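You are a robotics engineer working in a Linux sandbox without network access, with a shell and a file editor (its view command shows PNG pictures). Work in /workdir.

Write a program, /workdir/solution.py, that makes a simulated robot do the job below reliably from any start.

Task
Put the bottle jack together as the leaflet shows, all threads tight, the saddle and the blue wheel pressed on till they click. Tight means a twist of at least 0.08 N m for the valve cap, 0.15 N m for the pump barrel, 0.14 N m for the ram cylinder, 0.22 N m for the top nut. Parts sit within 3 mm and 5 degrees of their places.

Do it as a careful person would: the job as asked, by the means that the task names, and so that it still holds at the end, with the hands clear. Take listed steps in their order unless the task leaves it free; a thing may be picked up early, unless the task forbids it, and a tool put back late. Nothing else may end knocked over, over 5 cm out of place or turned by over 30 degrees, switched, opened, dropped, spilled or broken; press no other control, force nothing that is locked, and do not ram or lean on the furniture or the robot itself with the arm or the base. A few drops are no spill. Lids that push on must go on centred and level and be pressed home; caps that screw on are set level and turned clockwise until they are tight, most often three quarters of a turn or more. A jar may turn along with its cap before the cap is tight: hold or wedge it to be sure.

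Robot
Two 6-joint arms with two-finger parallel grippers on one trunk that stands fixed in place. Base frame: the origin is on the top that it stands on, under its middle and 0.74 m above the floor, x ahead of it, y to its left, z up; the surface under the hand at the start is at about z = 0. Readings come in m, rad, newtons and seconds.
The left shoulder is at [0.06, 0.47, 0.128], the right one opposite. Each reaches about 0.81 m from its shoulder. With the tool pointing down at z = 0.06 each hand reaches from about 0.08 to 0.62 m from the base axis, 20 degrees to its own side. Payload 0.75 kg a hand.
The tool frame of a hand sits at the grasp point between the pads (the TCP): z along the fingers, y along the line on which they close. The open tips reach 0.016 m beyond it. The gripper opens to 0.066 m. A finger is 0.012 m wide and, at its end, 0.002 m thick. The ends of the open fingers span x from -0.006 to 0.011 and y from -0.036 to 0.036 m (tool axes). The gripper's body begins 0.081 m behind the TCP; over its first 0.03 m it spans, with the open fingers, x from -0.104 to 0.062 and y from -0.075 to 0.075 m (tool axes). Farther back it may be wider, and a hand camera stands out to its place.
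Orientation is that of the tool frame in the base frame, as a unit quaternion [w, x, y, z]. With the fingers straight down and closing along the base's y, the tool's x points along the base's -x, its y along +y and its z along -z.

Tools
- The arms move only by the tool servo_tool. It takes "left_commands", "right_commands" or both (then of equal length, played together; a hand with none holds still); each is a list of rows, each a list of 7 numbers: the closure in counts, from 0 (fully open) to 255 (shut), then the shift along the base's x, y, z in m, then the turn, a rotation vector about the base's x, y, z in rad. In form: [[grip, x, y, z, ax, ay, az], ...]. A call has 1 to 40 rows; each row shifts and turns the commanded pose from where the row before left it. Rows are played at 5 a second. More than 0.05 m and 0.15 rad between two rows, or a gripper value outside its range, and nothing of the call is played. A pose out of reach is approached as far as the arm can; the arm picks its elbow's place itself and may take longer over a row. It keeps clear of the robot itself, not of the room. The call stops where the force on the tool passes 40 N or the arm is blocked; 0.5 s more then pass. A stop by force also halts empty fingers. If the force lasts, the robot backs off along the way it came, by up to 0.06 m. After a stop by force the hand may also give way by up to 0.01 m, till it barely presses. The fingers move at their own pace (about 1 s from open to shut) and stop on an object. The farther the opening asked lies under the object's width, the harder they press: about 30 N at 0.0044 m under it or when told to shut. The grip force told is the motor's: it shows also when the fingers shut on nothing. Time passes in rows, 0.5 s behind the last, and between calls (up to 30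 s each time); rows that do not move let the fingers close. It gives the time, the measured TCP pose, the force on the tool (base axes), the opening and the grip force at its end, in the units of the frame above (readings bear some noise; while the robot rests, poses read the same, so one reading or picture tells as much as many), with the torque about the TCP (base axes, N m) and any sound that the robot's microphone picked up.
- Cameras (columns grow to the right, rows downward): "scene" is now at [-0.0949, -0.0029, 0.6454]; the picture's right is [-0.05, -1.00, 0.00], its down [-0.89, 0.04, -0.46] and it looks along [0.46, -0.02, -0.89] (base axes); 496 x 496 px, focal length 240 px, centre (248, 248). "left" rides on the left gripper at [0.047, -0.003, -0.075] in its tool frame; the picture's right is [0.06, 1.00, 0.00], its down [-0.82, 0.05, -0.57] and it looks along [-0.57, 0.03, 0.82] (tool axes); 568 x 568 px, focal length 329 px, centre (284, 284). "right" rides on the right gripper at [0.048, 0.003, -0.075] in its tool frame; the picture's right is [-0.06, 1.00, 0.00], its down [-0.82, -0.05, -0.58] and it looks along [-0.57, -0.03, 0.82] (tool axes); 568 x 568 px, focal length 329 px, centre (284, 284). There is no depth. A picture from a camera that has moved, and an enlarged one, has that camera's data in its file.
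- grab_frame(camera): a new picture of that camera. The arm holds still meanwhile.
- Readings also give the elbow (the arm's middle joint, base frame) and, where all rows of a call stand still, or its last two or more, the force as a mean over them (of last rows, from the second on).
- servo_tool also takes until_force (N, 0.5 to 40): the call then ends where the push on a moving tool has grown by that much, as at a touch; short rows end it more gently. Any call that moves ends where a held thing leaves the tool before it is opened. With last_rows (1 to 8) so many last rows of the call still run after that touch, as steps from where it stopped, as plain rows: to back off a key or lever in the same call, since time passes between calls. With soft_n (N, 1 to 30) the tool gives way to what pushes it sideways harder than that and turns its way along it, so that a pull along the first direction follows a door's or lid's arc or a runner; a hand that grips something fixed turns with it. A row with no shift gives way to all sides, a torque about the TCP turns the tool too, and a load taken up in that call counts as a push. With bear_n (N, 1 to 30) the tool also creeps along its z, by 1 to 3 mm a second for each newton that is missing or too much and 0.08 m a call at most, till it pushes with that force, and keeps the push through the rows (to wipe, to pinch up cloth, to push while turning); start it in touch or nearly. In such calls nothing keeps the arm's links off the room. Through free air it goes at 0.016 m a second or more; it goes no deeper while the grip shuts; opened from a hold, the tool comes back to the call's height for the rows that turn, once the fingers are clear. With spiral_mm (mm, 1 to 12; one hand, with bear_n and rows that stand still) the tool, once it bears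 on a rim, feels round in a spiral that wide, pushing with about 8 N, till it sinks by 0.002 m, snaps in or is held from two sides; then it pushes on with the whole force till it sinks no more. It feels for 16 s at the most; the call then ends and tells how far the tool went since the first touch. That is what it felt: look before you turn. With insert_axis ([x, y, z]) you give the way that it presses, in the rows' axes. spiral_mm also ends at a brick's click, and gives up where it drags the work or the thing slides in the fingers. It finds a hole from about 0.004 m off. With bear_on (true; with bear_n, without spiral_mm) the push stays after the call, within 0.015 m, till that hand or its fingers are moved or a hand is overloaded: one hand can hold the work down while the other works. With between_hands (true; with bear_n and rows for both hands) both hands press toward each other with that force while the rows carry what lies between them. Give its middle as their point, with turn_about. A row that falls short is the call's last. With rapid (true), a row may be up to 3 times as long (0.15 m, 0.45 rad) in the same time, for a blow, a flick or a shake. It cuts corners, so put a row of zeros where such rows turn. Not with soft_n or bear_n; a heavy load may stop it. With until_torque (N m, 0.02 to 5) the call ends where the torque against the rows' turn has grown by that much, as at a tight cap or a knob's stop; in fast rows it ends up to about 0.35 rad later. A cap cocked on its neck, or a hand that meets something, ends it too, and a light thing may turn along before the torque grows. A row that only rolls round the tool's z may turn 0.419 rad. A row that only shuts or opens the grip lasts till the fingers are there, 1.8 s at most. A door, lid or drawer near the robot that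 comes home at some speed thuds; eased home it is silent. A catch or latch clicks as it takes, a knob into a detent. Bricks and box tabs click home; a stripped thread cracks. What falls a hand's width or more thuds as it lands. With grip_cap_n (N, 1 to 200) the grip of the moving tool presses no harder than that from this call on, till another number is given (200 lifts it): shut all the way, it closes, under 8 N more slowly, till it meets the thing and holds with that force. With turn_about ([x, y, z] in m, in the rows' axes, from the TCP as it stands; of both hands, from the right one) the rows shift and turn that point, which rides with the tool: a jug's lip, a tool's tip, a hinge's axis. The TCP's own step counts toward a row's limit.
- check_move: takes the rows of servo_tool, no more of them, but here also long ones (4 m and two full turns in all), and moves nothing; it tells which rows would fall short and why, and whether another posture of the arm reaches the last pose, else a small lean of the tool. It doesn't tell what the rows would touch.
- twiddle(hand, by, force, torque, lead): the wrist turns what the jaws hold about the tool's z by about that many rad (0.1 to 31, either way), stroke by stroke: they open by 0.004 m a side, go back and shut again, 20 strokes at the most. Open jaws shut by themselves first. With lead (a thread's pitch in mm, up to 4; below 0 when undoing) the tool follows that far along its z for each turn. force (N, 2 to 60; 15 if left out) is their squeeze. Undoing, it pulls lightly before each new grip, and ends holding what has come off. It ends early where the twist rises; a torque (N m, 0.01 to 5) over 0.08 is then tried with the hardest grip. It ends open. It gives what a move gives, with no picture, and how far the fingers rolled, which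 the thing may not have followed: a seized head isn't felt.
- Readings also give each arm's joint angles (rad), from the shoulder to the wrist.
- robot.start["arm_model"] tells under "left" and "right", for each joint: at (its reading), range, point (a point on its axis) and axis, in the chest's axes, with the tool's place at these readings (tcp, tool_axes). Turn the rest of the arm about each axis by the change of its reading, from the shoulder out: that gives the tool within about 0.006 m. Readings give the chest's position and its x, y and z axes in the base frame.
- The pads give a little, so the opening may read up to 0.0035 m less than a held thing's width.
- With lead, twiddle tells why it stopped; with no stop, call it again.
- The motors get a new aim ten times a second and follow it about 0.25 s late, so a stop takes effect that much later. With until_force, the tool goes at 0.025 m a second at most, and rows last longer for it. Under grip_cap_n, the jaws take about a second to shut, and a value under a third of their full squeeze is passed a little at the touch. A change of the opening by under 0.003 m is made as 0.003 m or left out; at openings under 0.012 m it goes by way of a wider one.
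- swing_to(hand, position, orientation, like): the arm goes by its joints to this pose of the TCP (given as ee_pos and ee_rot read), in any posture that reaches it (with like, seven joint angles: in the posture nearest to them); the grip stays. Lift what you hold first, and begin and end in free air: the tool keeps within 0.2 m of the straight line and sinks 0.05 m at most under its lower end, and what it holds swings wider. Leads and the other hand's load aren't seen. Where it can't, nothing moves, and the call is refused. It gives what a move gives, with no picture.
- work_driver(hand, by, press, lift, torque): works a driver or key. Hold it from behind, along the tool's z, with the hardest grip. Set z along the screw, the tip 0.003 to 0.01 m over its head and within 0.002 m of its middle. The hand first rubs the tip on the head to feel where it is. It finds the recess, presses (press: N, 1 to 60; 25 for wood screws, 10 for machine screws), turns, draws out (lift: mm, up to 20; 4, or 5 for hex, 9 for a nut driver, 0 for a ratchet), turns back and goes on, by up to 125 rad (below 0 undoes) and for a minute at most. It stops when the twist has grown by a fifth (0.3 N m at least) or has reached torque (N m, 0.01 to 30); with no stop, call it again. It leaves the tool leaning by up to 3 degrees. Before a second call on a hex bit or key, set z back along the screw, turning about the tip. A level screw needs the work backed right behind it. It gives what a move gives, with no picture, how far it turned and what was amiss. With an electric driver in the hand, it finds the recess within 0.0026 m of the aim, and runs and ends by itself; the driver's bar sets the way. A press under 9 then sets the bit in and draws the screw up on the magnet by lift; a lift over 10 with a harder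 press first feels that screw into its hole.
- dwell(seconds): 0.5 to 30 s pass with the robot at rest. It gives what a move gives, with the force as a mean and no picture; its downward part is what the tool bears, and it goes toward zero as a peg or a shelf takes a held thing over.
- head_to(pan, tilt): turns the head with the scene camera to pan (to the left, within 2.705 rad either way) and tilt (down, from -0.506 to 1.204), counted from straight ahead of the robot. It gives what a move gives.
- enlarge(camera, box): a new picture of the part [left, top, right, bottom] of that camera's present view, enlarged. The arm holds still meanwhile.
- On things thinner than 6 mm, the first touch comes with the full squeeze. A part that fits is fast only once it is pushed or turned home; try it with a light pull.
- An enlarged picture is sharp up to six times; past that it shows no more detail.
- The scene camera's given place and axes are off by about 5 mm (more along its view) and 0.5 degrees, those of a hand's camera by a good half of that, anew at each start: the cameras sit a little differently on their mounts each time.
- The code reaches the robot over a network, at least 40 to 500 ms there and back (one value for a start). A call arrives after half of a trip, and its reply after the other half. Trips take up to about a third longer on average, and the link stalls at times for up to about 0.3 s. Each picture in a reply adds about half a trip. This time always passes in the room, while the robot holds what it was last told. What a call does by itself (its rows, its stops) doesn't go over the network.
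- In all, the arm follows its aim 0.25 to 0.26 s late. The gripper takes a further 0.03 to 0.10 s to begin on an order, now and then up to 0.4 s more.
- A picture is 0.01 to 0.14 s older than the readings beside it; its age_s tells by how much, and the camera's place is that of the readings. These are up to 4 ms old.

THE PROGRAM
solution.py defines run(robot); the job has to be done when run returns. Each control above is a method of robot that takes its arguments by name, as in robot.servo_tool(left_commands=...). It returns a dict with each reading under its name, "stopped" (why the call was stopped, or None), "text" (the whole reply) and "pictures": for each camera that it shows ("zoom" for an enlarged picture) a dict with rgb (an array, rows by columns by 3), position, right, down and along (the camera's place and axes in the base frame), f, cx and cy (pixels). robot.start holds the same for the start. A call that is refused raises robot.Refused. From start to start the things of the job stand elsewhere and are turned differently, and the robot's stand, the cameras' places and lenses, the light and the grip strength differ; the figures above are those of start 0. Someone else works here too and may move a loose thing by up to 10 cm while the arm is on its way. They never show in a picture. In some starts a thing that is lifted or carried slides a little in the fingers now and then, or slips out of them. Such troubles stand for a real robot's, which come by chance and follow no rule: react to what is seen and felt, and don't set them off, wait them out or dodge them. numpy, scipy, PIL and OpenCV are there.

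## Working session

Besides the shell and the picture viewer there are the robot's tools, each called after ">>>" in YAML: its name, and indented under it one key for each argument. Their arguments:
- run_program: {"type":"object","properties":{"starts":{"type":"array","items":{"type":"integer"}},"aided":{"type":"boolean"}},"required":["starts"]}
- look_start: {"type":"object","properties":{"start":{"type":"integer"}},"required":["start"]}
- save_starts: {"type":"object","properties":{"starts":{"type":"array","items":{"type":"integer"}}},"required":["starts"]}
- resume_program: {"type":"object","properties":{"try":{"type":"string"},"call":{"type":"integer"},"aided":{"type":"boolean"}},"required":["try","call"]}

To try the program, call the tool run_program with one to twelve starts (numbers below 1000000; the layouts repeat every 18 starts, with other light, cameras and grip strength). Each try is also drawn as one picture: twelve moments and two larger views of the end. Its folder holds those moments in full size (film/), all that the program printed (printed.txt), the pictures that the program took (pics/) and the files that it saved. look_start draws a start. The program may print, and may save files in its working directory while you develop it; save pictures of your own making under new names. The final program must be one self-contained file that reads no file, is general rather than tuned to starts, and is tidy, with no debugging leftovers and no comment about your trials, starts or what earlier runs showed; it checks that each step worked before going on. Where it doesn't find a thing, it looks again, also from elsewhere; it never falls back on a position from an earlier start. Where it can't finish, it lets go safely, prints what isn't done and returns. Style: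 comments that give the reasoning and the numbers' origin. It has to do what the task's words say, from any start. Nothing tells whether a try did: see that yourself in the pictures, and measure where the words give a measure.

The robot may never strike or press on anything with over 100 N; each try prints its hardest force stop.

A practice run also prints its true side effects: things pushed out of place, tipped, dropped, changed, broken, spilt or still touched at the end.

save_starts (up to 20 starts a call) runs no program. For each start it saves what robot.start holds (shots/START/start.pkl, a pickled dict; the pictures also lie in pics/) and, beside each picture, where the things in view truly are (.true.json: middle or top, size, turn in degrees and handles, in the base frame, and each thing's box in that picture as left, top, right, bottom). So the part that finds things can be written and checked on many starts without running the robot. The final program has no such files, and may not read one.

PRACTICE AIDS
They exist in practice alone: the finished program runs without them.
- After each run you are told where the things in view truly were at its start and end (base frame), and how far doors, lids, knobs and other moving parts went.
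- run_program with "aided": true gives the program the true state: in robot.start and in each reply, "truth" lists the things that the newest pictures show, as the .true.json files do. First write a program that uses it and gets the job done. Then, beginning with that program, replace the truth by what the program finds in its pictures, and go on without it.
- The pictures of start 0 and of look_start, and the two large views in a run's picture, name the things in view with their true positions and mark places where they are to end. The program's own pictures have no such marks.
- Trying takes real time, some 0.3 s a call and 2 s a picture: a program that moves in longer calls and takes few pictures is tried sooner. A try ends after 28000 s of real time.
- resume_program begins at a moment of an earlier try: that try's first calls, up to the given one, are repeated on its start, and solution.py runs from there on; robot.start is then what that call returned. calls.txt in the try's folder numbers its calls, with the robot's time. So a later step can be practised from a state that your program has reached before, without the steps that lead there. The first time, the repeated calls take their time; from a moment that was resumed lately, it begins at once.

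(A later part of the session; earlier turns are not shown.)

```bash
cd /workdir/dev; cat m2_parts.py m5_arm.py m6_room.py
```

```text
# ---------------------------------------------------------------- the parts
# All sizes are in mm, measured in enlarged camera pictures. A round part has its own z along its
# axis, pointing away from the place that it goes into, and its origin in the end that goes first.

TABLE, RED, STEEL, BLACK, BRASS, BLUE, COPPER, PAPER, FINGER = range(9)

PLATE = 18.0
PORTS = [(-67, 29), (-67, -29)]
RING, STUD, WHEEL_STUD = (-27, 0), (65, 0), (55, -33)
PIVOT = (23, 0, 93)
FORK = 14.4   # half the outer width of the fork
RACK = [("seal", (0, 0, 0)), ("seal", (-80, 0, 0)), ("washer", (58, -17, 0))]


def rod(stuff, radius, z0, z1, chamfer=0.0, at=(0, 0, 0), rot=None):
    top = [(radius, z1 - chamfer), (radius - chamfer, z1)] if chamfer else [(radius, z1)]
    return Lathe(stuff, [(0, z0), (radius, z0), *top, (0, z1)], at, rot)


def tube(stuff, inner, outer, z0, z1, at=(0, 0, 0)):
    return Lathe(stuff, [(inner, z0), (outer, z0), (outer, z1), (inner, z1), (inner, z0)], at)


def spot(radius, at, rot=None):
    """A hole, drawn as a dark disc."""
    return Lathe(BLACK, [(radius, 0.05), (0, 0.05)], at, rot)


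def base_solids():
    edge, top = rounded(86.7, 46.7, 11.7), rounded(85.7, 45.7, 10.7)
    solids = [prism(RED, edge, 1, PLATE - 1),
              Block(RED, [(*p, PLATE - 1) for p in edge], [(*p, PLATE) for p in top]),
              box(RED, 10.4, 33.6, -FORK, FORK, PLATE, 82.1), box(RED, 10.4, 13.4, -9.1, 9.1, 82.1, 97.4),
              tube(STEEL, 16.45, 21.5, PLATE, 29.2, (*RING, 0)),
              rod(STEEL, 6.9, PLATE, 30.8, at=(*STUD, 0)), spot(1.8, (*STUD, 30.8)),
              rod(RED, 8, PLATE, 22.3, at=(*WHEEL_STUD, 0)), rod(STEEL, 4, 22.3, 32.7, at=(*WHEEL_STUD, 0))]
    for side, port in zip((1, -1), PORTS):
        solids += [rod(RED, 12.9, PLATE, 23.1, at=(*port, 0)), tube(STEEL, 6.3, 10.35, 23.1, 31.7, (*port, 0)),
                   box(RED, 10.4, 33.6, *sorted((side * 9.1, side * FORK)), 82.1, 101.7),
                   spot(4.2, (PIVOT[0], side * FORK, PIVOT[2]), -side * X * np.pi / 2),
                   spot(4.2, (PIVOT[0], side * 9.1, PIVOT[2]), side * X * np.pi / 2)]
    return solids


def polygon(n, radius):
    return [(radius * np.cos(a), radius * np.sin(a)) for a in np.arange(n) * 2 * np.pi / n]


def hole(radius, at, rot=None):
    """A hole of no sure colour."""
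    return Lathe(TABLE, [(radius, 0.05), (0, 0.05)], at, rot)


SHAPE = {
    "base": base_solids(),
    "valve": [rod(BRASS, 6, 0.4, 10.2), rod(BLACK, 6.05, 10.2, 12.2), rod(BRASS, 6, 12.2, 23.6, 1)],
    "cap": [Lathe(STEEL, [(0, 21), (10.6, 21), (10.6, 0), (14.4, 0), (14.4, 23.5), (12.9, 25), (0, 25)])],
    "washer": [tube(COPPER, 7.4, 13.9, 0.2, 2.2)],
    "barrel": [tube(STEEL, 7.2, 12.8, 0.2, 13), tube(STEEL, 5.4, 12.8, 13, 35.8), tube(STEEL, 5.4, 8, 35.8, 40.8)],
    "seal": [tube(BLACK, 22, 27.25, 0.5, 4.5)],
    "cylinder": [tube(STEEL, 11.6, 16, 0.6, 114.4)],
    "ram": [rod(STEEL, 11, 0, 136.4, 1), rod(STEEL, 6, 136.4, 146, 1)],
    "tank": [tube(RED, 22, 25.45, 0.4, 25), rod(BRASS, 25.45, 25, 59), rod(RED, 25.45, 59, 80), hole(16.6, (0, 0, 80)),
             tube(RED, 16.6, 25.45, 80, 84.5), tube(RED, 16.6, 20.5, 84.5, 89.5)],
    "nut": [tube(STEEL, 16.4, 27.2, 0.2, 3.5), prism(STEEL, polygon(6, 26.7), 3.5, 25.9), spot(11.6, (0, 0, 25.9))],
    "wheel": [rod(BLUE, 12.4, 0, 16.6)],
    "saddle": [rod(BLACK, 15.9, 0, 16, 1.4)],
    "spring": [tube(BLACK, 9, 11.2, 0.4, 19.4)],
    "plunger": [rod(STEEL, 5, 0.3, 35.6), rod(STEEL, 12.4, 35.6, 41.7, 0.8)],
    "lever": [box(BLACK, -8.7, 8.7, -7.9, 7.9, 0, 69), rod(BLACK, 9.4, 69, 107), hole(6.5, (0, 0, 107)),
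              hole(4.5, (0, 7.9, 9), -X * np.pi / 2), hole(4.5, (0, -7.9, 9), X * np.pi / 2)],
    "pin": [rod(STEEL, 3.9, 0.3, 34.3), rod(BRASS, 10.3, 34.3, 55.7)],
    "handle": [rod(STEEL, 6, 0.3, 80), rod(RED, 11.25, 80, 163.5, 1.5)],
    # The rack, about its inner seal: the board, two rails under each seal, the washer's peg and a socket.
    "rack": [box(TABLE, -112, 117, -40, 40, 0, 6), *(box(TABLE, x - 3, x + 3, -35, 35, 6, 16) for x in (-93, -67, -13, 13)),
             rod(TABLE, 10, 6, 16, at=(58, -17, 0)), rod(TABLE, 5, 16, 23, at=(58, -17, 0)), rod(TABLE, 11, 6, 32, at=(100, 22, 0))],
    # An A3 sheet on a stand that leans back by 30 degrees.
    "leaflet": [Block(PAPER, [(0, -210, 0), (150, -210, 0), (150, 210, 0), (0, 210, 0)],
                      [(148, -210, 257), (152, -210, 257), (152, 210, 257), (148, 210, 257)])],
}


def lying(length, radius, other=None):
    """How a round part lies, with its middle over the origin and its z along x. With other, it
    rests on that radius at its own origin and on the first one at its far end."""
    other = radius if other is None else other
    slope = np.arctan2(radius - other, length)
    return pose((-length / 2 * MM, 0, other * MM), Y * (np.pi / 2 - slope))


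def standing(height=0.0):
    return pose((0, 0, height * MM))


def overturned(length):
    return pose((0, 0, length * MM), X * np.pi)


# The ways in which each kind rests, each with the turn after which it looks the same (0: any).
# The first is how it is laid out for the job; the others occur after a fall.
FULL, HALF = 2 * np.pi, np.pi
RESTS = {
    "base": [(standing(), FULL)],
    "valve": [(standing(), 0), (lying(24, 6), HALF)],
    "cap": [(standing(), 0), (lying(25, 14), FULL), (overturned(25), 0)],
    "washer": [(standing(16), 0), (standing(), 0)],
    "barrel": [(lying(41, 12.6), FULL), (standing(), 0), (overturned(41), 0)],
    "seal": [(standing(16), 0), (standing(), 0)],
    "cylinder": [(lying(115, 15.6), HALF), (standing(), 0)],
    "ram": [(standing(), 0), (lying(146, 11), FULL)],
    "tank": [(standing(), 0), (lying(90, 25), FULL), (overturned(90), 0)],
    "nut": [(standing(), FULL / 6), (overturned(26), FULL / 6)],
    "wheel": [(standing(), 0), (lying(16.6, 12), FULL), (overturned(16.6), 0)],
    "saddle": [(standing(), 0), (lying(16, 15.5), FULL), (overturned(16), 0)],
    "spring": [(standing(), 0), (lying(20, 11), HALF)],
    "plunger": [(standing(), 0), (lying(36, 12.4, 5), FULL), (overturned(42), 0)],
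    "lever": [(lying(107, 9.2), FULL)],
    "pin": [(lying(56, 9.8), FULL), (overturned(56), 0)],
    "handle": [(lying(165, 11), FULL)],
}
# The parts whose ends look alike, with their lengths.
EITHER_WAY = {"spring": 20, "seal": 5, "washer": 2.4, "valve": 24, "cylinder": 115}


@functools.lru_cache(64)
def finger_solids(width):
    """Both fingers at an opening (mm), in the tool's axes. Each row: z, back and front x, inner and outer y from the
    half opening. The inner faces draw apart behind the tips, so the fingers pinch with their ends."""
    sections = [(16.6, -1.7, 8.4, 0, 1.3), (-30, -18, 17.5, 4.5, 22.5), (-44, -25, 27, 5.9, 27),
                (-52, -27, 28.5, 6.7, 28), (-75, -21, 21, 7, 28)]
    solids = []
    for side in (1, -1):
        rings = [[(x, side * (width / 2 + y), z) for x, y in ((x0, y0), (x1, y0), (x1, y1), (x0, y1))]
                 for z, x0, x1, y0, y1 in sections]
        solids += [Block(FINGER, a, b) for a, b in zip(rings, rings[1:])]
    return solids


# The gripper's body, its camera, the bracket across from that, and the wrist, in the tool's axes.
PALM = [box(FINGER, -22, 22, -78, 78, -95, -72), box(FINGER, -35, 35, -75, 75, -115, -95),
        box(FINGER, 35, 62, -22, 22, -115, -70), box(FINGER, -115, -35, -32, 32, -130, -90),
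        box(FINGER, -38, 38, -38, 38, -165, -115)]


# ---------------------------------------------------------------- the arms
# Lengths and ranges are those of robot.start["arm_model"]. Angles about a link's own length count
# the same way round for both arms here; the left arm reads them with the other sign.

SHOULDER = {"left": pose((0.06, 0.47, 0.128)), "right": pose((0.06, -0.47, 0.128))}
UPPER_ARM, FOREARM, HAND = np.array([0.06, 0, 0.3]), 0.3, 0.1997
CRANK = np.arctan2(UPPER_ARM[0], UPPER_ARM[2])
# The ranges less what the joints may be misread by. Elbow and wrist also stay clear of being
# straight, where a small step of the tool would take a large one of the joints.
LOWEST = np.array([-2.9, -1.7, CRANK + 0.4, -2.9, 0.3, -2.9])
HIGHEST = np.array([2.9, 1.12, 2.9, 2.9, 2.08, 2.9])
DOWN = turn(Y * np.pi)   # the tool's axes when it points straight down


def links(shoulder, q):
    """The elbow, the wrist and the tool's pose at these joint angles."""
    upper = shoulder[:3, :3] @ turn(Z * q[0]) @ turn(Y * q[1])
    lower = upper @ turn(Y * q[2])
    tool = lower @ turn(Z * q[3]) @ turn(Y * q[4]) @ turn(Z * q[5])
    elbow = shoulder[:3, 3] + upper @ UPPER_ARM
    wrist = elbow + lower[:, 2] * FOREARM
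    return elbow, wrist, pose(wrist + tool[:, 2] * HAND, tool)


def tool_at(shoulder, q):
    return links(shoulder, q)[2]


def joints_for(shoulder, T):
    """The joint angles for a pose of the tool, with the elbow up. Out of reach, the elbow is straight."""
    T = inv(shoulder) @ T
    x, y, z = T[:3, 3] - T[:3, 2] * HAND
    upper = np.linalg.norm(UPPER_ARM)
    bend = np.arccos(np.clip((x * x + y * y + z * z - upper ** 2 - FOREARM ** 2) / (2 * upper * FOREARM), -1, 1))
    lift = np.arctan2(np.hypot(x, y), z) - np.arctan2(FOREARM * np.sin(bend), upper + FOREARM * np.cos(bend))
    waist = np.arctan2(y, x)
    R = (turn(Z * waist) @ turn(Y * (lift + bend))).T @ T[:3, :3]
    return np.array([waist, lift - CRANK, bend + CRANK, np.arctan2(R[1, 2], R[0, 2]),
                     np.arccos(np.clip(R[2, 2], -1, 1)), np.arctan2(R[2, 1], -R[2, 0])])


def leeway(q):
    """How far the joints are from their bounds; negative beyond them."""
    return min(np.min(q - LOWEST), np.min(HIGHEST - q))


def row_between(A, B):
    return np.r_[B[:3, 3] - A[:3, 3], turn_of(B[:3, :3] @ A[:3, :3].T)]


OPEN = 66 * MM
STILL = np.zeros(6)
# By how much its aim must lead a joint before it slides, from small steps to and fro.
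STICTION = np.array([3.5, 12, 9, 2.5, 4.5, 2.5]) * 1e-3
HANG = 1.2 * DEG   # by how much the hand hangs under a fresh aim, as the joints give


class Trouble(Exception):
    """A step went otherwise than it should."""


class Arm:
    """One arm. Its joints are misread by constant offsets, and both it and its camera are mounted a little
    otherwise than told; once that is known, q and T are its true angles and the tool's true pose."""

    def __init__(self, robot, side):
        self.robot, self.side = robot, side
        self.shoulder, self.offsets = SHOULDER[side], np.zeros(6)
        self.closure = 0
        self.load = None          # the thing in the fingers, and its pose in the tool's axes
        self.hold = None          # how it was taken, as one of ways_to_hold
        self.push = 0             # the force that the hand was last told to bear down with
        self.clicks = 0
        self.note(robot.start)
        self.aim_afresh()
        self.told_mount = inv(self.T) @ Picture(robot.start["pictures"][side]).T
        self.mount = self.told_mount

    def note(self, reply):
        w, *xyz = reply[self.side + "_ee_rot"]
        self.read = joints_for(SHOULDER[self.side], pose(reply[self.side + "_ee_pos"], Rotation.from_quat([*xyz, w]).as_matrix()))
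        self.clock, self.width = reply["clock"], reply[self.side + "_width"]
        self.force = np.array(reply.get(self.side + "_mean force", reply[self.side + "_force"]))
        self.twist = reply[self.side + "_moment"] @ self.T[:3, 2]
        self.clicks += any(sound in reply.get("text", "") for sound in ("snap", "click"))
        return reply

    @property
    def q(self):
        return self.read + self.offsets

    @property
    def T(self):
        return tool_at(self.shoulder, self.q)

    def joints(self, T):
        return joints_for(self.shoulder, T)

    def aim_afresh(self):
        """At the start and after a stop, the robot aims at where its hand is."""
        self.lead = np.zeros(6)   # how far each joint's aim is from where it would rest without friction
        self.aimed = turn(-HANG * turn(Z * self.read[0]) @ Y) @ tool_at(SHOULDER[self.side], self.read)[:3, :3]

    @property
    def slant(self):
        """The turn from the tool's axes as they are read to those that the rows have added up to."""
        return self.aimed @ tool_at(SHOULDER[self.side], self.read)[:3, :3].T

    def aim_for(self, q):
        """The pose to aim at for these true angles, but for a steady shift. The slant comes
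        from the joints' give, so it must stay in the arm's plane when the hand rolls."""
        T, waist = tool_at(SHOULDER[self.side], q - self.offsets), turn(Z * (q - self.q)[0])
        return pose(T[:3, 3], waist @ self.slant @ waist.T @ T[:3, :3])

    def look(self):
        """A picture from the hand's camera, with the camera's true pose. The joints creep on after a
        move and a picture is older than its readings, so the arm first comes to rest."""
        self.play([STILL] * 2)
        pic = Picture(self.robot.grab_frame(camera=self.side)["pictures"][self.side])
        self.read = pic.read = joints_for(SHOULDER[self.side], pic.T @ inv(self.told_mount))
        pic.T = self.T @ self.mount
        return pic

    def in_view(self, load=True):
        """The fingers and what they hold, as bodies in the camera's axes."""
        bodies = [(finger_solids(round(self.width / MM)), inv(self.mount))]
        if load and self.load:
            bodies.append((SHAPE[self.load[0].kind], inv(self.mount) @ self.load[1]))
        return bodies

    def play(self, steps, **options):
        """Play rows of shifts and turns, in as many calls as it takes."""
        rows = [[int(self.closure), *map(float, step)] for step in steps]
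        for first in range(0, len(rows), 40):
            reply = self.note(self.robot.servo_tool(**{self.side + "_commands": rows[first:first + 40]}, **options))
            for row in rows[first:first + 40]:
                self.aimed = turn(row[4:]) @ self.aimed
            if reply["stopped"] or np.linalg.norm(turn_of(self.slant)) > 12 * DEG:
                self.aim_afresh()
            if self.load and self.closure == 255 and (self.width < 0.3 * HOLDS[self.load[0].kind][0] * MM
                                                      or "left the tool" in (reply["stopped"] or "")):
                (thing, held), self.load = self.load, None
                thing.T = self.T @ held
                raise Trouble("the %s slipped out of the fingers" % thing.kind)
            if reply["stopped"]:
                if "spiral_mm" in options or "until_torque" in options:
                    break
                raise Trouble("the %s arm was %s" % (self.side, reply["stopped"]))
        return reply

    def follow(self, way, speed=0.03, **options):
        """Go by a list of joint angles, starting and ending gently. speed is in m a row; the tool
        turns by 4 rad for each m of that, which keeps under the 0.15 rad that a row may have. A nearly
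        straight elbow goes slowly, as its friction reads as a large force then."""
        way = np.array([self.q, *way])
        fine = np.vstack([np.linspace(a, b, int(np.abs(b - a).max() / 0.02) + 1, endpoint=False)
                          for a, b in zip(way, way[1:])] + [way[-1]])
        poses = [self.aim_for(q) for q in fine]
        steps = np.array([row_between(a, b) for a, b in zip(poses, poses[1:])])
        elbow = np.abs(np.diff(fine[:, 2])) * 0.35 / np.maximum(fine[1:, 2] - CRANK, 0.4) ** 2
        lengths = [np.linalg.norm(steps[:, :3], axis=1), np.linalg.norm(steps[:, 3:], axis=1) / 4, elbow]
        done = np.r_[0, np.cumsum(np.max(lengths, axis=0) + 1e-9)]
        count = int(done[-1] / speed) + 1
        pace = np.convolve(np.ones(count), np.ones(min(count, 3)))
        marks = np.r_[0, np.cumsum(pace)] / pace.sum() * done[-1]
        stops = np.array([np.interp(marks, done, joint) for joint in fine.T]).T
        poses = [self.aim_for(q) for q in stops]
        steps = [row_between(a, b) for a, b in zip(poses, poses[1:])]
        reply = self.play(steps, **options)
        for change in () if reply["stopped"] else np.diff(stops, axis=0):
            self.lead = np.clip(self.lead + change, -STICTION, STICTION)
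        return reply

    def line_to(self, T, speed=0.015):
        """Take the tool straight to a pose."""
        start = self.T
        count = int(max(np.linalg.norm((T - start)[:3, 3]) / 0.005, np.linalg.norm(turn_of(inv(start) @ T)) / 0.1)) + 1
        return self.follow([self.joints(between(start, T, k / count)) for k in range(count + 1)], speed)

    def shift_aim(self, change, **options):
        """Shift the joints' aims by these angles."""
        row = row_between(self.aim_for(self.q), self.aim_for(self.q + change))
        count = int(max(np.linalg.norm(row[:3]) / 0.015, np.linalg.norm(row[3:]) / 0.08)) + 1
        return self.play([row / count] * count, **options)

    def step_to(self, T, **options):
        """One short step to a pose, aiming each joint that is to move ahead by its stiction.
        Gives by how much the joints fell short, beyond that."""
        change, before = self.joints(T) - self.q, self.read
        lead = 0.8 * STICTION * np.clip(change / 0.004, -1, 1)
        self.shift_aim(change + lead - self.lead, **options)
        lead += change - (self.read - before)
        self.lead = np.clip(lead, -STICTION, STICTION)
        return lead - self.lead

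    def settle_at(self, T, within=1.0 * MM, point=(0, 0, 0.015), tries=6):
        """Step toward a pose until a point that rides with the tool is where it should be. A force
        beyond what friction shows means that the hand has come down on something; it then eases off."""
        wound, force = np.zeros(6), max(6, self.force[2])
        for _ in range(tries):
            if self.off(T, point) < within:
                break
            wound += self.step_to(T)
            if self.force[2] > force + 12:
                log("landed", self.force, (self.T - T)[:3, 3] * 1e3)
                self.shift_aim(-wound)
                break
        return self.off(T, point) < within

    def off(self, T, point):
        """How far the tool is from a pose; a degree counts like a millimetre."""
        return max(np.linalg.norm(carry(self.T, point) - carry(T, point)),
                   np.linalg.norm(turn_of(inv(T) @ self.T)) * MM / DEG)

    def open_to(self, width):
        """Set the opening for the rows to come."""
        self.closure = round(255 * np.clip(1 - width / OPEN, 0, 1))

    def grip(self, width, **options):
        self.open_to(width)
        return self.play([STILL], **options)


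# ---------------------------------------------------------------- keeping clear

def link_solid(a, b, radius):
    length = np.linalg.norm(b - a)
    return rod(FINGER, radius, -30, length / MM + 30, at=a / MM, rot=swing(Z, (b - a) / length))


def arm_bodies(arm):
    elbow, wrist, T = links(arm.shoulder, arm.q)
    return [(PALM + finger_solids(round(arm.width / MM)), T),
            ([link_solid(arm.shoulder[:3, 3], elbow, 60), link_solid(elbow, wrist, 40)], np.eye(4))]


# The mast with its foot, and the arms' pedestals.
STAND = [rod(FINGER, 50, 0, 55), box(FINGER, -200, 32, -32, 32, 0, 700),
         *(rod(FINGER, radius, 0, top, at=(60, y, 0)) for y in (470, -470) for radius, top in ((103, 20), (76, 100), (66, 170)))]


@functools.lru_cache(64)
def hand_skin(width):
    """Points on the hand in the tool's axes, each with the room that it wants beyond that of the tips."""
    points = np.vstack([s.skin((3.5 if k % 4 == 0 else 8) * MM) for k, s in enumerate(finger_solids(width))]
                       + [s.skin(12 * MM) for s in PALM])
    return points, np.interp(points[:, 2], [-0.08, 0.0], [4 * MM, 0])


class Room:
    """What an arm must keep clear of: the table, the robot's stand and a list of bodies."""

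    def __init__(self, arm, bodies):
        self.shoulder = arm.shoulder
        self.solids = [(solid, inv(T)) for solids, T in [(STAND, np.eye(4)), *bodies] for solid in solids]
        self.centres = np.array([carry(inv(back), solid.centre) for solid, back in self.solids])
        self.radii = np.array([solid.radius for solid, _ in self.solids])

    def gap(self, points, wants=0.0, enough=0.04, table=True):
        """The least distance of points from anything, less what each wants; at most enough."""
        wants = np.broadcast_to(wants, len(points))
        least = min(enough, np.min(points[:, 2] - wants)) if table else enough
        low, high = (points - wants[:, None]).min(axis=0), (points + wants[:, None]).max(axis=0)
        away = np.linalg.norm(self.centres - np.clip(self.centres, low, high), axis=1) - self.radii
        for k in np.argsort(away):
            if away[k] > max(least, 0):
                break
            solid, back = self.solids[k]
            least = min(least, np.min(solid.gaps(carry(back, points)) - wants))
        return least

    def clearance(self, q, width, load=None, enough=0.04, tips=True, table=True):
        """How much room the arm has at these joint angles. load holds points that ride with the tool."""
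        elbow, wrist, T = links(self.shoulder, q)
        points, wants = hand_skin(round(width / MM))
        if not tips:
            points, wants = points[points[:, 2] < 0], wants[points[:, 2] < 0]
        points = carry(T, points)
        least = self.gap(points, wants, enough, table)
        least = self.gap(np.linspace(elbow, wrist, 8), 0.045, least)
        if load is not None:
            least = self.gap(carry(T, load), 0, least)
        # With the wrist bent far, the bracket on the hand can meet the arm's own forearm.
        # That needs no margin, so its gap counts tenfold.
        back = unit(elbow - wrist)
        nearest = wrist + np.maximum((points - wrist) @ back, 0.105)[:, None] * back
        least = min(least, 10 * (np.linalg.norm(points - nearest, axis=1).min() - 0.045))
        return least

    def way(self, start, goal, width, load=None, margin=0.025, steady=False):
        """Joint angles that lead from start to goal through free air, or None. Two trees of free
        steps grow toward each other from the ends. Near an end that has less room than the margin,
        so much less is asked. A steady way tilts the hand no more than its ends ask for."""
        ends = [(q, min(self.clearance(q, width, load), margin) - 1.5 * MM) for q in (start, goal)]
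        # How far the hand gets by a radian of each joint, roughly.
        lever = np.array([0.5, 0.5, 0.4, 0.2, 0.25, 0.1])
        spare = min(0, leeway(start), leeway(goal)) - 0.01

        def leg(a, b):
            shares = np.linspace(0, 1, int(np.linalg.norm((b - a) * lever) / 0.012) + 2)
            if not steady:
                return a + np.outer(shares, b - a)
            A, B = tool_at(self.shoulder, a), tool_at(self.shoulder, b)
            return np.array([joints_for(self.shoulder, between(A, B, share)) for share in shares])

        def free(a, b):
            steps = leg(a, b)
            if min(map(leeway, steps)) < spare or np.abs(np.diff(steps, axis=0)).max() > 0.5:
                return False
            for k in sorted(range(1, len(steps)), key=lambda k: -(k & -k)):
                need = min(margin, *(room + 0.15 * np.linalg.norm((steps[k] - end) * lever) for end, room in ends))
                if self.clearance(steps[k], width, load, need) < need:
                    return False
            return True

        def shortened(way):
            for _ in range(2):
                legs = [leg(a, b) for a, b in zip(way, way[1:])]
                way = [q for steps in legs for q in (steps[0], steps[len(steps) // 2])] + [way[-1]]
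                short, k = [way[0]], 0
                while k < len(way) - 1:
                    k = next((j for j in range(len(way) - 1, k + 1, -1) if free(way[k], way[j])), k + 1)
                    short.append(way[k])
                way = short
            return np.vstack([leg(a, b)[1:] for a, b in zip(way, way[1:])])

        if free(start, goal):
            return leg(start, goal)[1:]
        chance = np.random.default_rng(0)
        trees = [[(start, None)], [(goal, None)]]
        for n in range(600):
            mine, other = trees[n % 2], trees[1 - n % 2]
            centre = between(tool_at(self.shoulder, mine[0][0]), tool_at(self.shoulder, other[0][0]), chance.random() ** 2)
            spread = 0.03 + n * 0.0004
            T = shifted(centre, chance.normal(size=3) * spread + Z * 2 * spread)
            if steady:
                q = joints_for(self.shoulder, pose(T[:3, 3], turn(Z * chance.normal() * 12 * spread) @ T[:3, :3]))
            else:
                q = np.clip(joints_for(self.shoulder, T) + chance.normal(size=6) * spread * [0, 1, 1, 2, 4, 4], LOWEST, HIGHEST)
            nodes = [min(tree, key=lambda node: np.linalg.norm((node[0] - q) * lever)) for tree in (mine, other)]
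            if leeway(q) >= 0 and free(nodes[0][0], q):
                mine.append((q, nodes[0]))
                if free(nodes[1][0], q):
                    way = [q]
                    for node in nodes:
                        way.reverse()
                        while node:
                            way.append(node[0])
                            node = node[1]
                    return shortened(way if n % 2 == 0 else way[::-1])
        return None
```

```bash
cd /workdir/dev; cat m7_bench.py; sed -n 268,282p m9_job.py
```

```text
# ---------------------------------------------------------------- the bench and what is on it

class Thing:
    def __init__(self, kind, T):
        self.kind, self.T = kind, T
        self.fitted = []   # the solids of the parts that have been put on it
        self.either_way = kind in EITHER_WAY

    @property
    def solids(self):
        return SHAPE[self.kind] + self.fitted

    @property
    def body(self):
        return self.solids, self.T

    @property
    def centre(self):
        return carry(self.T, middle(SHAPE[self.kind]))

    def overlaps(self, other):
        points = carry(inv(other.T) @ self.T, np.vstack([skin_of(self.kind), middle(SHAPE[self.kind])]))
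        return min(solid.gaps(points).min() for solid in SHAPE[other.kind]) < -1.5 * MM


@functools.lru_cache(None)
def skin_of(kind):
    return np.vstack([solid.skin(8 * MM) for solid in SHAPE[kind]])


def seen_by(pic, bodies):
    return [(solids, inv(pic.T) @ T) for solids, T in bodies]


def heavy(arm):
    return arm.load is not None and arm.load[0].kind in HEAVY


def upright(T):
    """The pose on the table that is nearest to T."""
    return pose([*T[:2, 3], 0], Z * yaw_of(T))


# Where a hand waits: outside the scene camera's view of the table.
PARKED = {side: joints_for(T, pose((0.25, T[1, 3], 0.28), DOWN)) for side, T in SHOULDER.items()}
# How far these are apt to be off, as the task gives it: the six joints, the camera's place and turn,
# and the shoulder's place and tilt.
ARM_DOUBT = np.array([2 * DEG] * 6 + [2.5 * MM] * 3 + [0.35 * DEG] * 3 + [2.5 * MM] * 3 + [0.45 * DEG] * 2)


def with_errors(arm, errors):
    """The joints' offsets, the camera's mount and the shoulder's pose for such a list of errors."""
    return errors[:6], nudged(arm.told_mount, errors[6:12]), nudged(SHOULDER[arm.side], [*errors[12:], 0])


def camera_at(arm, read, errors):
    offsets, mount, shoulder = with_errors(arm, errors)
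    return tool_at(shoulder, read + offsets) @ mount


class Bench:
    """What is known of the table, and the ways to look at it and to move over it."""

    def __init__(self, robot):
        self.robot = robot
        self.arms = {side: Arm(robot, side) for side in SHOULDER}
        self.base = Thing("base", None)
        self.loose = []
        self.fixtures = []
        self.to_fit = list(STEPS)
        self.placed = False              # whether the first of those parts has been left on its seat
        self.scene_error = np.zeros(3)   # by how much the scene camera misplaces things
        self.last_seen = None            # where the part was that went missing last

    def other(self, arm):
        return next(other for other in self.arms.values() if other is not arm)

    def bodies(self, without=()):
        return [thing.body for thing in [self.base, *self.loose, *self.fixtures] if thing.T is not None and thing not in without]

    def robot_bodies(self):
        return [(STAND, np.eye(4))] + [body for arm in self.arms.values() for body in arm_bodies(arm)]

    def missing(self):
        """The kinds of the parts that are still to be fitted and are not known to be anywhere."""
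        wanted = collections.Counter(seat.kind for seat in self.to_fit[self.placed:])
        wanted.subtract(thing.kind for thing in self.loose + [arm.load[0] for arm in self.arms.values() if arm.load])
        return list(wanted.elements())

    def room(self, arm, without=()):
        bodies = self.bodies(without) + arm_bodies(self.other(arm))
        # The head makes out the ram by its top alone, and can't before the leaflet or the wall.
        if "ram" in self.missing():
            bodies.append(([box(FINGER, -130, 300, -700, 700, 0, 140)], self.fixtures[0].T))
        return Room(arm, bodies)

    def travel(self, arm, q, margin=0.025):
        """Bring an arm through free air to these joint angles; the less room there is, the slower.
        A heavy part would swivel between the fingers if the hand were to tilt on the way."""
        load = carry(arm.load[1], skin_of(arm.load[0].kind)) if arm.load else None
        room = self.room(arm)
        for steady in (True, False)[not heavy(arm):]:
            for share, speed in ((1, 0.03), (0.5, 0.02), (0.25, 0.012)):
                way = room.way(arm.q, q, arm.width, load, margin * share, steady)
                if way is not None:
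                    log("travel", arm.side, steady, share, len(way)) if share < 1 or heavy(arm) else None
                    return arm.follow(way, speed)
        raise Trouble("there is no free way for the %s arm" % arm.side)

    @staticmethod
    def parked(arm):
        return np.linalg.norm((arm.T - tool_at(arm.shoulder, PARKED[arm.side]))[:3, 3]) < 0.05

    def park(self, *arms):
        for arm in arms:
            if not self.parked(arm):
                place = tool_at(arm.shoulder, PARKED[arm.side])[:3, 3]
                turned = (arm.joints(pose(place, turn(Z * yaw) @ arm.T[:3, :3])) for yaw in np.arange(0, FULL, 0.3))
                self.travel(arm, max(turned, key=leeway) if heavy(arm) else PARKED[arm.side])

    def views_of(self, arm, aim, near, far):
        """Joint angles from which the hand looks down at a point from so far, with the line of sight."""
        chance = np.random.default_rng(1)
        for _ in range(400):
            rot = turn(np.r_[chance.normal(size=2) * 0.45, 0]) @ turn(Z * chance.uniform(-np.pi, np.pi)) @ DOWN
            # The point is to be a little above the picture's middle, where the fingers don't hide it.
            point = carry(arm.mount, unit([0, -0.3, 1]) * chance.uniform(near, far))
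            q, sight = arm.joints(pose(aim - rot @ point, rot)), rot @ unit(point - arm.mount[:3, 3])
            if leeway(q) > 0 and sight[2] < -0.6:
                yield q, sight

    def go_and_look(self, arm, aim, far, along=-Z):
        """A picture of a point by that hand, taken as nearly along a direction as can be, or None."""
        self.park(self.other(arm))
        room = self.room(arm)
        for q, _ in sorted(self.views_of(arm, aim, far, far + 0.04),
                           key=lambda view: np.linalg.norm(view[1] - along) + 0.08 * np.abs(view[0] - arm.q).sum()):
            if room.clearance(q, OPEN) > 0.025:
                self.travel(arm, q)
                return arm.look()
        return None

    def nearer_arm(self, point):
        return self.arms["left" if point[1] > 0 else "right"]

    # ------------------------------------------------------------ finding things

    def overview(self):
        """The table as the scene camera sees it: as a whole, and put together from enlarged parts."""
        shot = self.robot.grab_frame(camera="scene")["pictures"]["scene"]
        side, size = int(0.5 * shot["f"]), shot["rgb"].shape[1]
        tiles = []
        for row, columns in enumerate(([-1.5, -0.5, 0.5], [-2, -1, 0, 1])):
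            top = int(shot["cy"] - 0.46 * shot["f"]) + row * side
            for column in columns:
                left = int(np.clip(shot["cx"] + column * side, 0, size - side))
                tiles.append(self.robot.enlarge(camera="scene", box=[left, top, left + side, top + side])["pictures"]["zoom"])
        pics = Picture(shot), mosaic(tiles)
        for pic in pics:
            pic.T = shifted(pic.T, -self.scene_error)
        return pics

    def hidden(self, pic, thing):
        """The share of a thing that lies behind others, or outside the picture."""
        points = carry(inv(pic.T) @ thing.T, skin_of(thing.kind))
        far = cast(seen_by(pic, self.robot_bodies() + self.bodies(without=[thing])), unit(points))[0]
        pixels = pic.pixels(points)
        return np.mean((far < np.linalg.norm(points, axis=1)) | ~pic.inside(pixels) | ~pic.colours(pixels[None])[0].any(axis=1))

    def take_stock(self, pic, any_rest):
        """Add to the loose things those of the missing ones that the picture shows."""
        known = self.bodies() + self.robot_bodies()
        free = open_table(pic, known)
        found = [(score, Thing(kind, T)) for kind in sorted(set(self.missing()))
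                 for score, T in sightings(pic, SHAPE[kind], MAIN_HUE.get(kind, GREY), RESTS[kind][:None if any_rest else 1],
                                           free, seen_by(pic, known))]
        for score, thing in sorted(found, key=lambda sighting: -sighting[0]):
            if (score > 0.66 and thing.kind in self.missing() and self.hidden(pic, thing) < 0.6
                    and not any(thing.overlaps(t) or t.overlaps(thing) for t in self.loose)):
                self.loose.append(thing)
                thing.score = score  # DEV
        log("stock", self.missing(), pic=pic, things=[(t.kind, t.T, getattr(t, "score", 0)) for t in self.loose], base=self.base.T)

    def find_base(self, pic):
        free = open_table(pic, self.robot_bodies() + [self.fixtures[0].body])
        found = sightings(pic, self.base.solids, RED, RESTS["base"], free)
        log("base found", [round(score, 2) for score, _ in found[:3]])
        if not found or found[0][0] < 0.55:
            raise Trouble("the base is not to be seen")
        self.base.T = found[0][1]

    def survey(self):
        """Clear the view, find the leaflet, the base and the parts, and learn the arms' errors."""
        # The hands start over everything, and the straight way to the side leads up and off the leaflet.
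        for arm in self.arms.values():
            arm.line_to(tool_at(arm.shoulder, PARKED[arm.side]), speed=0.03)
        for pan, tilt in ((0, 1.05), (0.15, 1.0), (-0.15, 1.1)):
            self.robot.head_to(pan=pan, tilt=tilt)
            whole, close = self.overview()
            self.fixtures = [Thing("leaflet", find_leaflet(whole))]
            with contextlib.suppress(Trouble):
                self.find_base(close)
                break
        else:
            raise Trouble("the base is not to be seen")
        self.take_stock(close, any_rest=False)
        self.place_rack()
        seen = self.base.T
        self.calibrate()
        # The hands now know the base's place better than the head's camera does. More than
        # that camera can be off by means that the base has been moved meanwhile.
        if np.linalg.norm((seen - self.base.T)[:3, 3]) < 0.02:
            self.scene_error = (seen - self.base.T)[:3, 3]
        for thing in self.loose + self.fixtures:
            thing.T = shifted(thing.T, -self.scene_error)
        self.search(any_rest=False)

    def still_there(self, pic, thing):
        """Whether the picture shows a thing at its place, give or take the camera's error, or can't tell."""
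        others = seen_by(pic, self.robot_bodies() + self.bodies(without=[thing]))
        reach = 0.015 * pic.f / np.linalg.norm(thing.centre - pic.T[:3, 3])
        return self.hidden(pic, thing) > 0.4 or settle(pic, thing.solids, thing.T, reach, others)[0] > 0.6

    def refresh(self):
        """Look the table over again with the head, for whatever has been moved or has fallen."""
        self.park(*self.arms.values())
        pic = self.overview()[1]
        base_stays = self.still_there(pic, self.base)
        gone = [thing for thing in self.loose if not self.still_there(pic, thing)]
        log("refresh", base_stays, [thing.kind for thing in gone])
        self.loose = [thing for thing in self.loose if thing not in gone]
        if not base_stays:
            self.find_base(pic)
        self.take_stock(pic, any_rest=True)

    def search(self, any_rest):
        """Look over the table with the hands for what is missing, nearest to where it was last."""
        spots = [np.array([x, y, 0]) for y in (0.37, 0.13, -0.13, -0.37) for x in (0.48, 0.3, 0.12)]
        if self.last_seen is not None:
            spots.sort(key=lambda spot: np.linalg.norm(spot - self.last_seen))
        for spot in spots:
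            pic = self.go_and_look(self.nearer_arm(spot), spot, 0.3) if self.missing() else None
            if pic is not None:
                self.take_stock(pic, any_rest)
        self.place_rack()

    def place_rack(self):
        """The rack has the table's colour, so its pose is taken from the three rings on it."""
        rings = [thing for thing in self.loose if thing.kind in ("seal", "washer") and thing.T[2, 3] > 0.01]
        for count in (3, 2) if len(self.fixtures) == 1 else ():
            trials = []
            for spots, some in itertools.product(itertools.permutations(RACK, count), itertools.combinations(rings, count)):
                if all(ring.kind == kind for ring, (kind, _) in zip(some, spots)):
                    model, seen = np.array([at for _, at in spots]) * MM, np.array([ring.centre for ring in some])
                    (x, y, _), (u, v, _) = (model - model.mean(axis=0)).T, (seen - seen.mean(axis=0)).T
                    T = pose(seen.mean(axis=0) * [1, 1, 0], Z * np.arctan2(x @ v - y @ u, x @ u + y @ v)) @ pose(-model.mean(axis=0))
                    trials.append((np.abs(carry(T, model) - seen)[:, :2].max(), T))
            miss, T = min(trials, key=lambda trial: trial[0], default=(np.inf, None))
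            if miss < 0.01:
                return self.fixtures.append(Thing("rack", T))

    # ------------------------------------------------------------ the base, and the arms' errors

    def base_in(self, pic, arm):
        """The base's pose in the camera's axes and how sure that is, when it may be centimetres
        and several degrees from where it is thought to be."""
        solids, best = self.base.solids, (0, None, None)
        others = seen_by(pic, self.bodies(without=[self.base])) + arm.in_view()
        for roll in (0, -5 * DEG, 5 * DEG):
            T = inv(pic.T) @ self.base.T
            sight = unit(carry(T, middle(solids)))
            T = pose(rot=sight * roll) @ T
            T = pose(rot=swing(sight, pic.rays(best_shift(pic, solids, T, 0.25 * pic.f, others)[1]))) @ T
            for reach in (20, 10, 5):
                T, share, info = fit(pic, solids, T, [0.015] * 3 + [0.1] * 3, others, reach)
            if share > best[0]:
                best = share, T, info
            if share > 0.6:
                break
        return best

    def measure_base(self):
        """Take the base's place anew from a look by the nearer hand."""
        arm = self.nearer_arm(self.base.centre)
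        pic = self.go_and_look(arm, self.base.centre, 0.25)
        share, seen, _ = self.base_in(pic, arm) if pic else (0, None, None)
        log("measure base", share, share and step_between(self.base.T, pic.T @ seen) * ([1e3] * 3 + [1 / DEG] * 3))
        if share > 0.4:
            self.base.T = upright(pic.T @ seen)

    def telling_views(self, arm, count):
        """Joint angles from which the base is seen so as to tell the most about the arm's errors."""
        room, offers = self.room(arm), []
        for far in (0.27, 0.34):
            for q, _ in self.views_of(arm, carry(self.base.T, [0, 0, 0.03]), far - 0.08, far) if len(offers) < 2 * count else ():
                if room.clearance(q, OPEN, enough=0.05) > 0.045:
                    camera = camera_at(arm, q, 0 * ARM_DOUBT)
                    J = np.array([step_between(camera, camera_at(arm, q, 1e-4 * e)) / 1e-4 for e in np.eye(len(ARM_DOUBT))])
                    J = np.c_[J.T, step_map(inv(self.base.T) @ camera)[:, [0, 1, 5]]]
                    offers.append((q, J.T @ np.diag(1 / np.square([0.5 * MM] * 3 + [0.003] * 3)) @ J))
        known, chosen = np.diag(1 / np.r_[ARM_DOUBT, [0.02] * 3] ** 2), []
        for _ in range(min(count, len(offers))):
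            q, info = offers.pop(int(np.argmax([np.linalg.slogdet(known + info)[1] for _, info in offers])))
            known, chosen = known + info, chosen + [q]
        return sorted(chosen, key=lambda q: q[5])

    def solve_arms(self, views):
        """The arms' errors and the base's poses that explain the views, and what is left unexplained. A view
        is (arm, angles as read, the base in the camera's axes, weights, number of the base's place)."""
        guess, size = self.base.T, 2 * len(ARM_DOUBT)
        doubt = np.r_[ARM_DOUBT, ARM_DOUBT, [0.1, 0.1, 1] * (views[-1][4] + 1)]

        def unpack(x):
            x = x * doubt
            return (dict(zip(self.arms.values(), x[:size].reshape(2, -1))),
                    [nudged(guess, [dx, dy, 0, 0, 0, yaw]) for dx, dy, yaw in x[size:].reshape(-1, 3)])

        def misses(x):
            errors, bases = unpack(x)
            return np.concatenate([weights @ step_between(seen, inv(camera_at(arm, read, errors[arm])) @ bases[place])
                                   for arm, read, seen, weights, place in views] + [x])

        result = least_squares(misses, np.zeros(len(doubt)), method="lm", ftol=1e-4)
        return *unpack(result.x), 2 * result.cost

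    def calibrate(self):
        """Look at the base from several sides with each hand, and work out the arms' errors from that."""
        views, cost, place = [], 0, 0
        for arm in self.arms.values():
            for q in self.telling_views(arm, 7):
                self.travel(arm, q, margin=0.045)
                pic = arm.look()
                share, seen, info = self.base_in(pic, arm)
                log("view", arm.side, share, q, pic=pic, seen=seen)
                if share < 0.5:
                    self.park(arm)
                    self.find_base(self.overview()[1])
                    continue
                # The joints' readings have steps of 1.5 mrad, which bounds what a view can tell.
                floor = step_map(inv(seen)) @ np.diag([0.3 * MM] * 3 + [0.0012] * 3)
                weights = np.linalg.cholesky(np.linalg.inv(np.linalg.inv(info) + floor @ floor.T)).T
                result = self.solve_arms(views + [(arm, arm.read, seen, weights, place)])
                if result[2] > cost + 80:   # far more than the six numbers of a view may add: the base was moved
                    place += 1
                    result = self.solve_arms(views + [(arm, arm.read, seen, weights, place)])
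                views.append((arm, arm.read, seen, weights, place))
                errors, bases, cost = result
                self.base.T = bases[-1]
                for each in self.arms.values():
                    each.offsets, each.mount, each.shoulder = with_errors(each, errors[each])
                log("  cost", cost, place, arm.offsets / DEG, errors[arm][6:] * 1e3, self.base.T[:2, 3] * 1e3, yaw_of(self.base.T) / DEG)
            self.park(arm)
            if sum(view[0] is arm for view in views) < 4:
                raise Trouble("the %s hand does not see the base well" % arm.side)
            if share > 0.45:
                self.base.T = upright(pic.T @ seen)
                hold = inv(self.base.T) @ arm.T
        arm.shift_aim(-wound)
        arm.play([np.r_[-Z * 0.008, 0, 0, 0]])
        self.let_go(arm)
        self.measure_base()

    def place_base(self):
        """See to it that the base stands where the arms reach all of it and the handle has room."""
        for _ in range(3):
            slide = None if suits(self, self.base.T, 1.7) else best_slide(self)
            if slide is None:
                return
            log("slide", slide.arm.side, slide.cost, (slide.goal - self.base.T)[:2, 3], wrap(yaw_of(slide.goal) - yaw_of(self.base.T)) / DEG, [t.kind for t in slide.in_the_way(self)])
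```

```bash
cd /workdir/dev; cp -r /workdir/dev /workdir/dev_ctx10 2>/dev/null; cat ed.py; cat mk.sh; cat devhead.py; cat t_load.py; ls /tmp/*.pkl; ls /workdir; head -20 m1_geometry.py
```

```text
def sub(fn,a,b,count=1):
    s=open(fn).read(); assert a in s,(fn,a); open(fn,'w').write(s.replace(a,b) if count==0 else s.replace(a,b,count))
def cut(fn,a,b,new):
    """replace from the start of a up to the start of b"""
    s=open(fn).read(); i=s.index(a); j=len(s) if b is None else s.index(b,i+1); open(fn,'w').write(s[:i]+new+s[j:])
#!/bin/bash
# usage: mk.sh fresh|statefile [python run on job before work]  -> dev solution
cd /workdir/dev
if [ "$1" = fresh ]; then init="pass"; else init="job = restore(Job, job.robot, '/workdir/runs/$1')"; fi
cat > x_steps.py <<F


def begin(job):
    $init
    ${2:-pass}
    return job
F
./build.sh x_steps.py

# ---- dev only
import pickle, time, copy
LOG = []
np.set_printoptions(precision=2, suppress=True, linewidth=200)
def log(*a, **k):
    s = ' '.join(('%.3f' % x) if isinstance(x, (float, np.floating)) else str(x) for x in a)
    with open('log.txt', 'a') as f:
        f.write('[%d] ' % Spy.calls + s + '\n')
    if k:
        k = {n: (packed(v) if isinstance(v, Picture) else v) for n, v in k.items()}
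        with open('log.pkl', 'ab') as f:
            pickle.dump(dict(text=s, call=Spy.calls, **{'truth': Spy.truth, **k}), f)
def packed(p):
    return dict(rgb=p.raw, f=p.f, centre=p.centre, T=p.T, read=getattr(p, 'read', None))
class Spy:
    calls = 0
    t0 = time.time()
    truth = []
    def __init__(self, robot):
        self._r = robot; self.start = robot.start; self.Refused = robot.Refused
    def __getattr__(self, name):
        f = getattr(self._r, name)
        def g(**k):
            Spy.calls += 1
            if Spy.calls > 3600 or time.time() - Spy.t0 > 10000: raise SystemExit('dev guard')
            r = f(**k)
            if r.get('truth'): Spy.truth = r['truth']
            with open('calls.pkl', 'ab') as o: pickle.dump((Spy.calls, name, k, {n: v for n, v in r.items() if n not in ('pictures', 'truth', 'text')}), o)
            with open('replies.txt', 'a') as o:
                o.write('[%d] %s %s\n' % (Spy.calls, name, {n: (len(v) if 'commands' in n else v) for n, v in k.items()}))
                if name not in ('grab_frame', 'enlarge'):
                    side = k.get('hand') or ('left' if 'left_commands' in k else 'right')
                    o.write('    ' + ' | '.join(l for l in r['text'].split('\n') if not l.startswith(('chest', 'head', 'left_' if side == 'right' else 'right_', side + '_j', side + '_el', side + '_ee_rot', side + ' joints'))) + '\n')
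            return r
        return g
def save(job, name):
    st = dict(calls=Spy.calls, bench={k: v for k, v in job.__dict__.items() if k not in ('robot', 'arms')},
              arms={s: {k: v for k, v in a.__dict__.items() if k != 'robot'} for s, a in job.arms.items()})
    class P(pickle.Pickler):
        def persistent_id(self, o):
            if isinstance(o, type) and o.__name__ in ('Thing', 'Lathe', 'Block', 'Seat'): return ('cls', o.__name__)
            if isinstance(o, Arm): return ('arm', o.side)
    with open('state_%s.pkl' % name, 'wb') as f: P(f).dump(st)
    log('saved', name, 'wall %.0f cpu %.0f clock %.0f' % (time.time() - Spy.t0, time.process_time(), max(a.clock for a in job.arms.values())))
def restore(cls, robot, fn):
    job = cls.__new__(cls); job.robot = robot
    job.arms = {s: Arm.__new__(Arm) for s in SHOULDER}
    class U(pickle.Unpickler):
        def persistent_load(self, p): return globals()[p[1]] if p[0] == 'cls' else job.arms[p[1]]
    st = U(open(fn, 'rb')).load()
    job.__dict__.update(st['bench']); Spy.calls = st['calls']
    job.to_fit = list(STEPS[len(STEPS) - len(job.to_fit):])
    for s, a in job.arms.items(): a.__dict__.update(st['arms'][s]); a.robot = robot
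    return job

def truth_of(job, name):
    t = job.robot.grab_frame(camera='scene').get('truth', [])
    B = [x for x in t if x['name'] == 'jack base']
    if not B: return None
    B = pose([*B[0]['centre'][:2], 0], Z * B[0]['yaw'] * DEG)
    return [((carry(inv(B), x['centre']) * 1e3).round().tolist(), x['tilt'], x['yaw']) for x in t if name in x['name']]
def state(arm, tool, out, r=None):
    tip = arm.load[1][:3, 3]; d = carry(arm.T, tip) - carry(tool, tip)
    return 'left %.1f side %s tilt %s F %s w %.1f %s' % (d @ out * 1e3, (d - out * (d @ out)) * 1e3, turn_of(inv(tool) @ arm.T) / DEG, arm.force, arm.width * 1e3,
        '' if r is None else ' | '.join(l for l in r['text'].split('\n') if not l.startswith(('chest', 'head', 'left', 'right', 'clock'))))
def state2(arm, tool, out, r):
    d = arm.T[:3, 3] - tool[:3, 3]
    return 'left %.1f side %s rot %.0f F %s w %.1f %s' % (d @ out * 1e3, (d - out * (d @ out))[:2] * 1e3, turn_of(inv(tool) @ arm.T)[2] / DEG, arm.force, arm.width * 1e3,
        ' | '.join(l for l in r['text'].split('\n') if not l.startswith(('chest', 'head', 'left', 'right', 'clock'))))
from lib import *
import multiprocessing as mp
L=pickle.load(open('/tmp/loads.pkl','rb'))
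NAMES={'cylinder':'ram cylinder','cap':'valve cap','valve':'check valve','seal':'tank seal','barrel':'pump barrel','washer':'copper washer','ram':'jack ram','tank':'oil tank','handle':'jack handle','plunger':'pump plunger','spring':'return spring','wheel':'release wheel','pin':'pivot pin','lever':'pump lever','nut':'top nut','saddle':'jack saddle'}
L=[o for o in L if o['truth']['name']==NAMES[o['kind']]]
def perr(o,T): return (carry(o['T']@inv(o['mount'])@T,middle(SHAPE[o['kind']]))-o['truth']['centre'])*1e3
OFF={r:np.median([perr(o,o['seen']) for o in L if o['run']==r],axis=0) for r in {o['run'] for o in L}}
def err(o,T):
    tilt=np.arccos(np.clip((o['T']@inv(o['mount'])@T)[2,2],-1,1))/DEG; tt=o['truth']['tilt']
    c=[abs(tilt-tt),abs(180-tilt-tt)]+([abs(abs(90-tilt)-tt)] if o['kind'] in('lever','pin','handle') else [])
    return min(c),np.linalg.norm(perr(o,T)-OFF[o['run']])
def trials(o):
    pic=unpack(o['raw']); mount=o['mount']; held=o['held']
    prior,pads,fingers=inv(mount)@held,inv(held)@pose(PAD),[(finger_solids(round(o['width']/MM)),inv(mount))]
    solids=SHAPE[o['kind']]
    def fitted(start,doubt,reaches):
        T=start
        for reach in reaches: T,share,_=fit(pic,solids,T,doubt,fingers,reach,start,pads)
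        return share,Outline(pic,solids,T,fingers).weight.sum(),mount@T,err(o,mount@T),step_between(pose(PAD),mount@T@pads)*([1e3]*3+[1/DEG]*3)
    out={'first':fitted(prior,[0.7*MM,0.4*MM,0.7*MM,0.3*DEG,0.5*DEG,0.3*DEG],(6,4))}
    out['slid']=fitted(prior,[3*MM,0.7*MM,3*MM,DEG,DEG,DEG],(20,10,4))
    out['wide']=fitted(prior,[3*MM,0.7*MM,3*MM,DEG,6*DEG,DEG],(20,10,4))
    if out['first'][0]<0.6:
        for by in (5,10,20): out['down%d'%by]=fitted(shifted(prior,-pic.T[2,:3]*by*MM),[3*MM,0.7*MM,3*MM,DEG,DEG,DEG],(10,4))
        for s in np.r_[-40:0:8,8:41:8]: out['sw%d'%s]=fitted(prior@pads@pose(rot=Y*s*DEG)@inv(pads),[3*MM,0.7*MM,3*MM,DEG,6*DEG,DEG],(10,4))
    return out
if __name__=='__main__':
    with mp.Pool(2) as p: R=p.map(trials,L)
    pickle.dump(R,open('/tmp/loadtr.pkl','wb'))
/tmp/bench_20.pkl
/tmp/bench_22.pkl
/tmp/bench_23.pkl
/tmp/bench_24.pkl
/tmp/bench_26.pkl
/tmp/bench_27.pkl
/tmp/bench_28.pkl
/tmp/bench_29.pkl
/tmp/bench_31.pkl
/tmp/bench_33.pkl
/tmp/bench_34.pkl
/tmp/bench_35.pkl
/tmp/loads.pkl
/tmp/loadtr.pkl
/tmp/p.pkl
/tmp/seated.pkl
dev
dev_ctx10
dev_ctx4
dev_ctx7
dev_ctx9
pics
runs
shots
solution.py
start0
import collections
import contextlib
import functools
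import itertools

import cv2
import numpy as np
from scipy.optimize import least_squares, linear_sum_assignment
from scipy.spatial.transform import Rotation

MM = 1e-3
DEG = np.pi / 180
X, Y, Z = np.eye(3)


# ---------------------------------------------------------------- rigid motions

def turn(vector):
    """The rotation matrix of a rotation vector."""
    return cv2.Rodrigues(np.asarray(vector, float).reshape(3, 1))[0]
```

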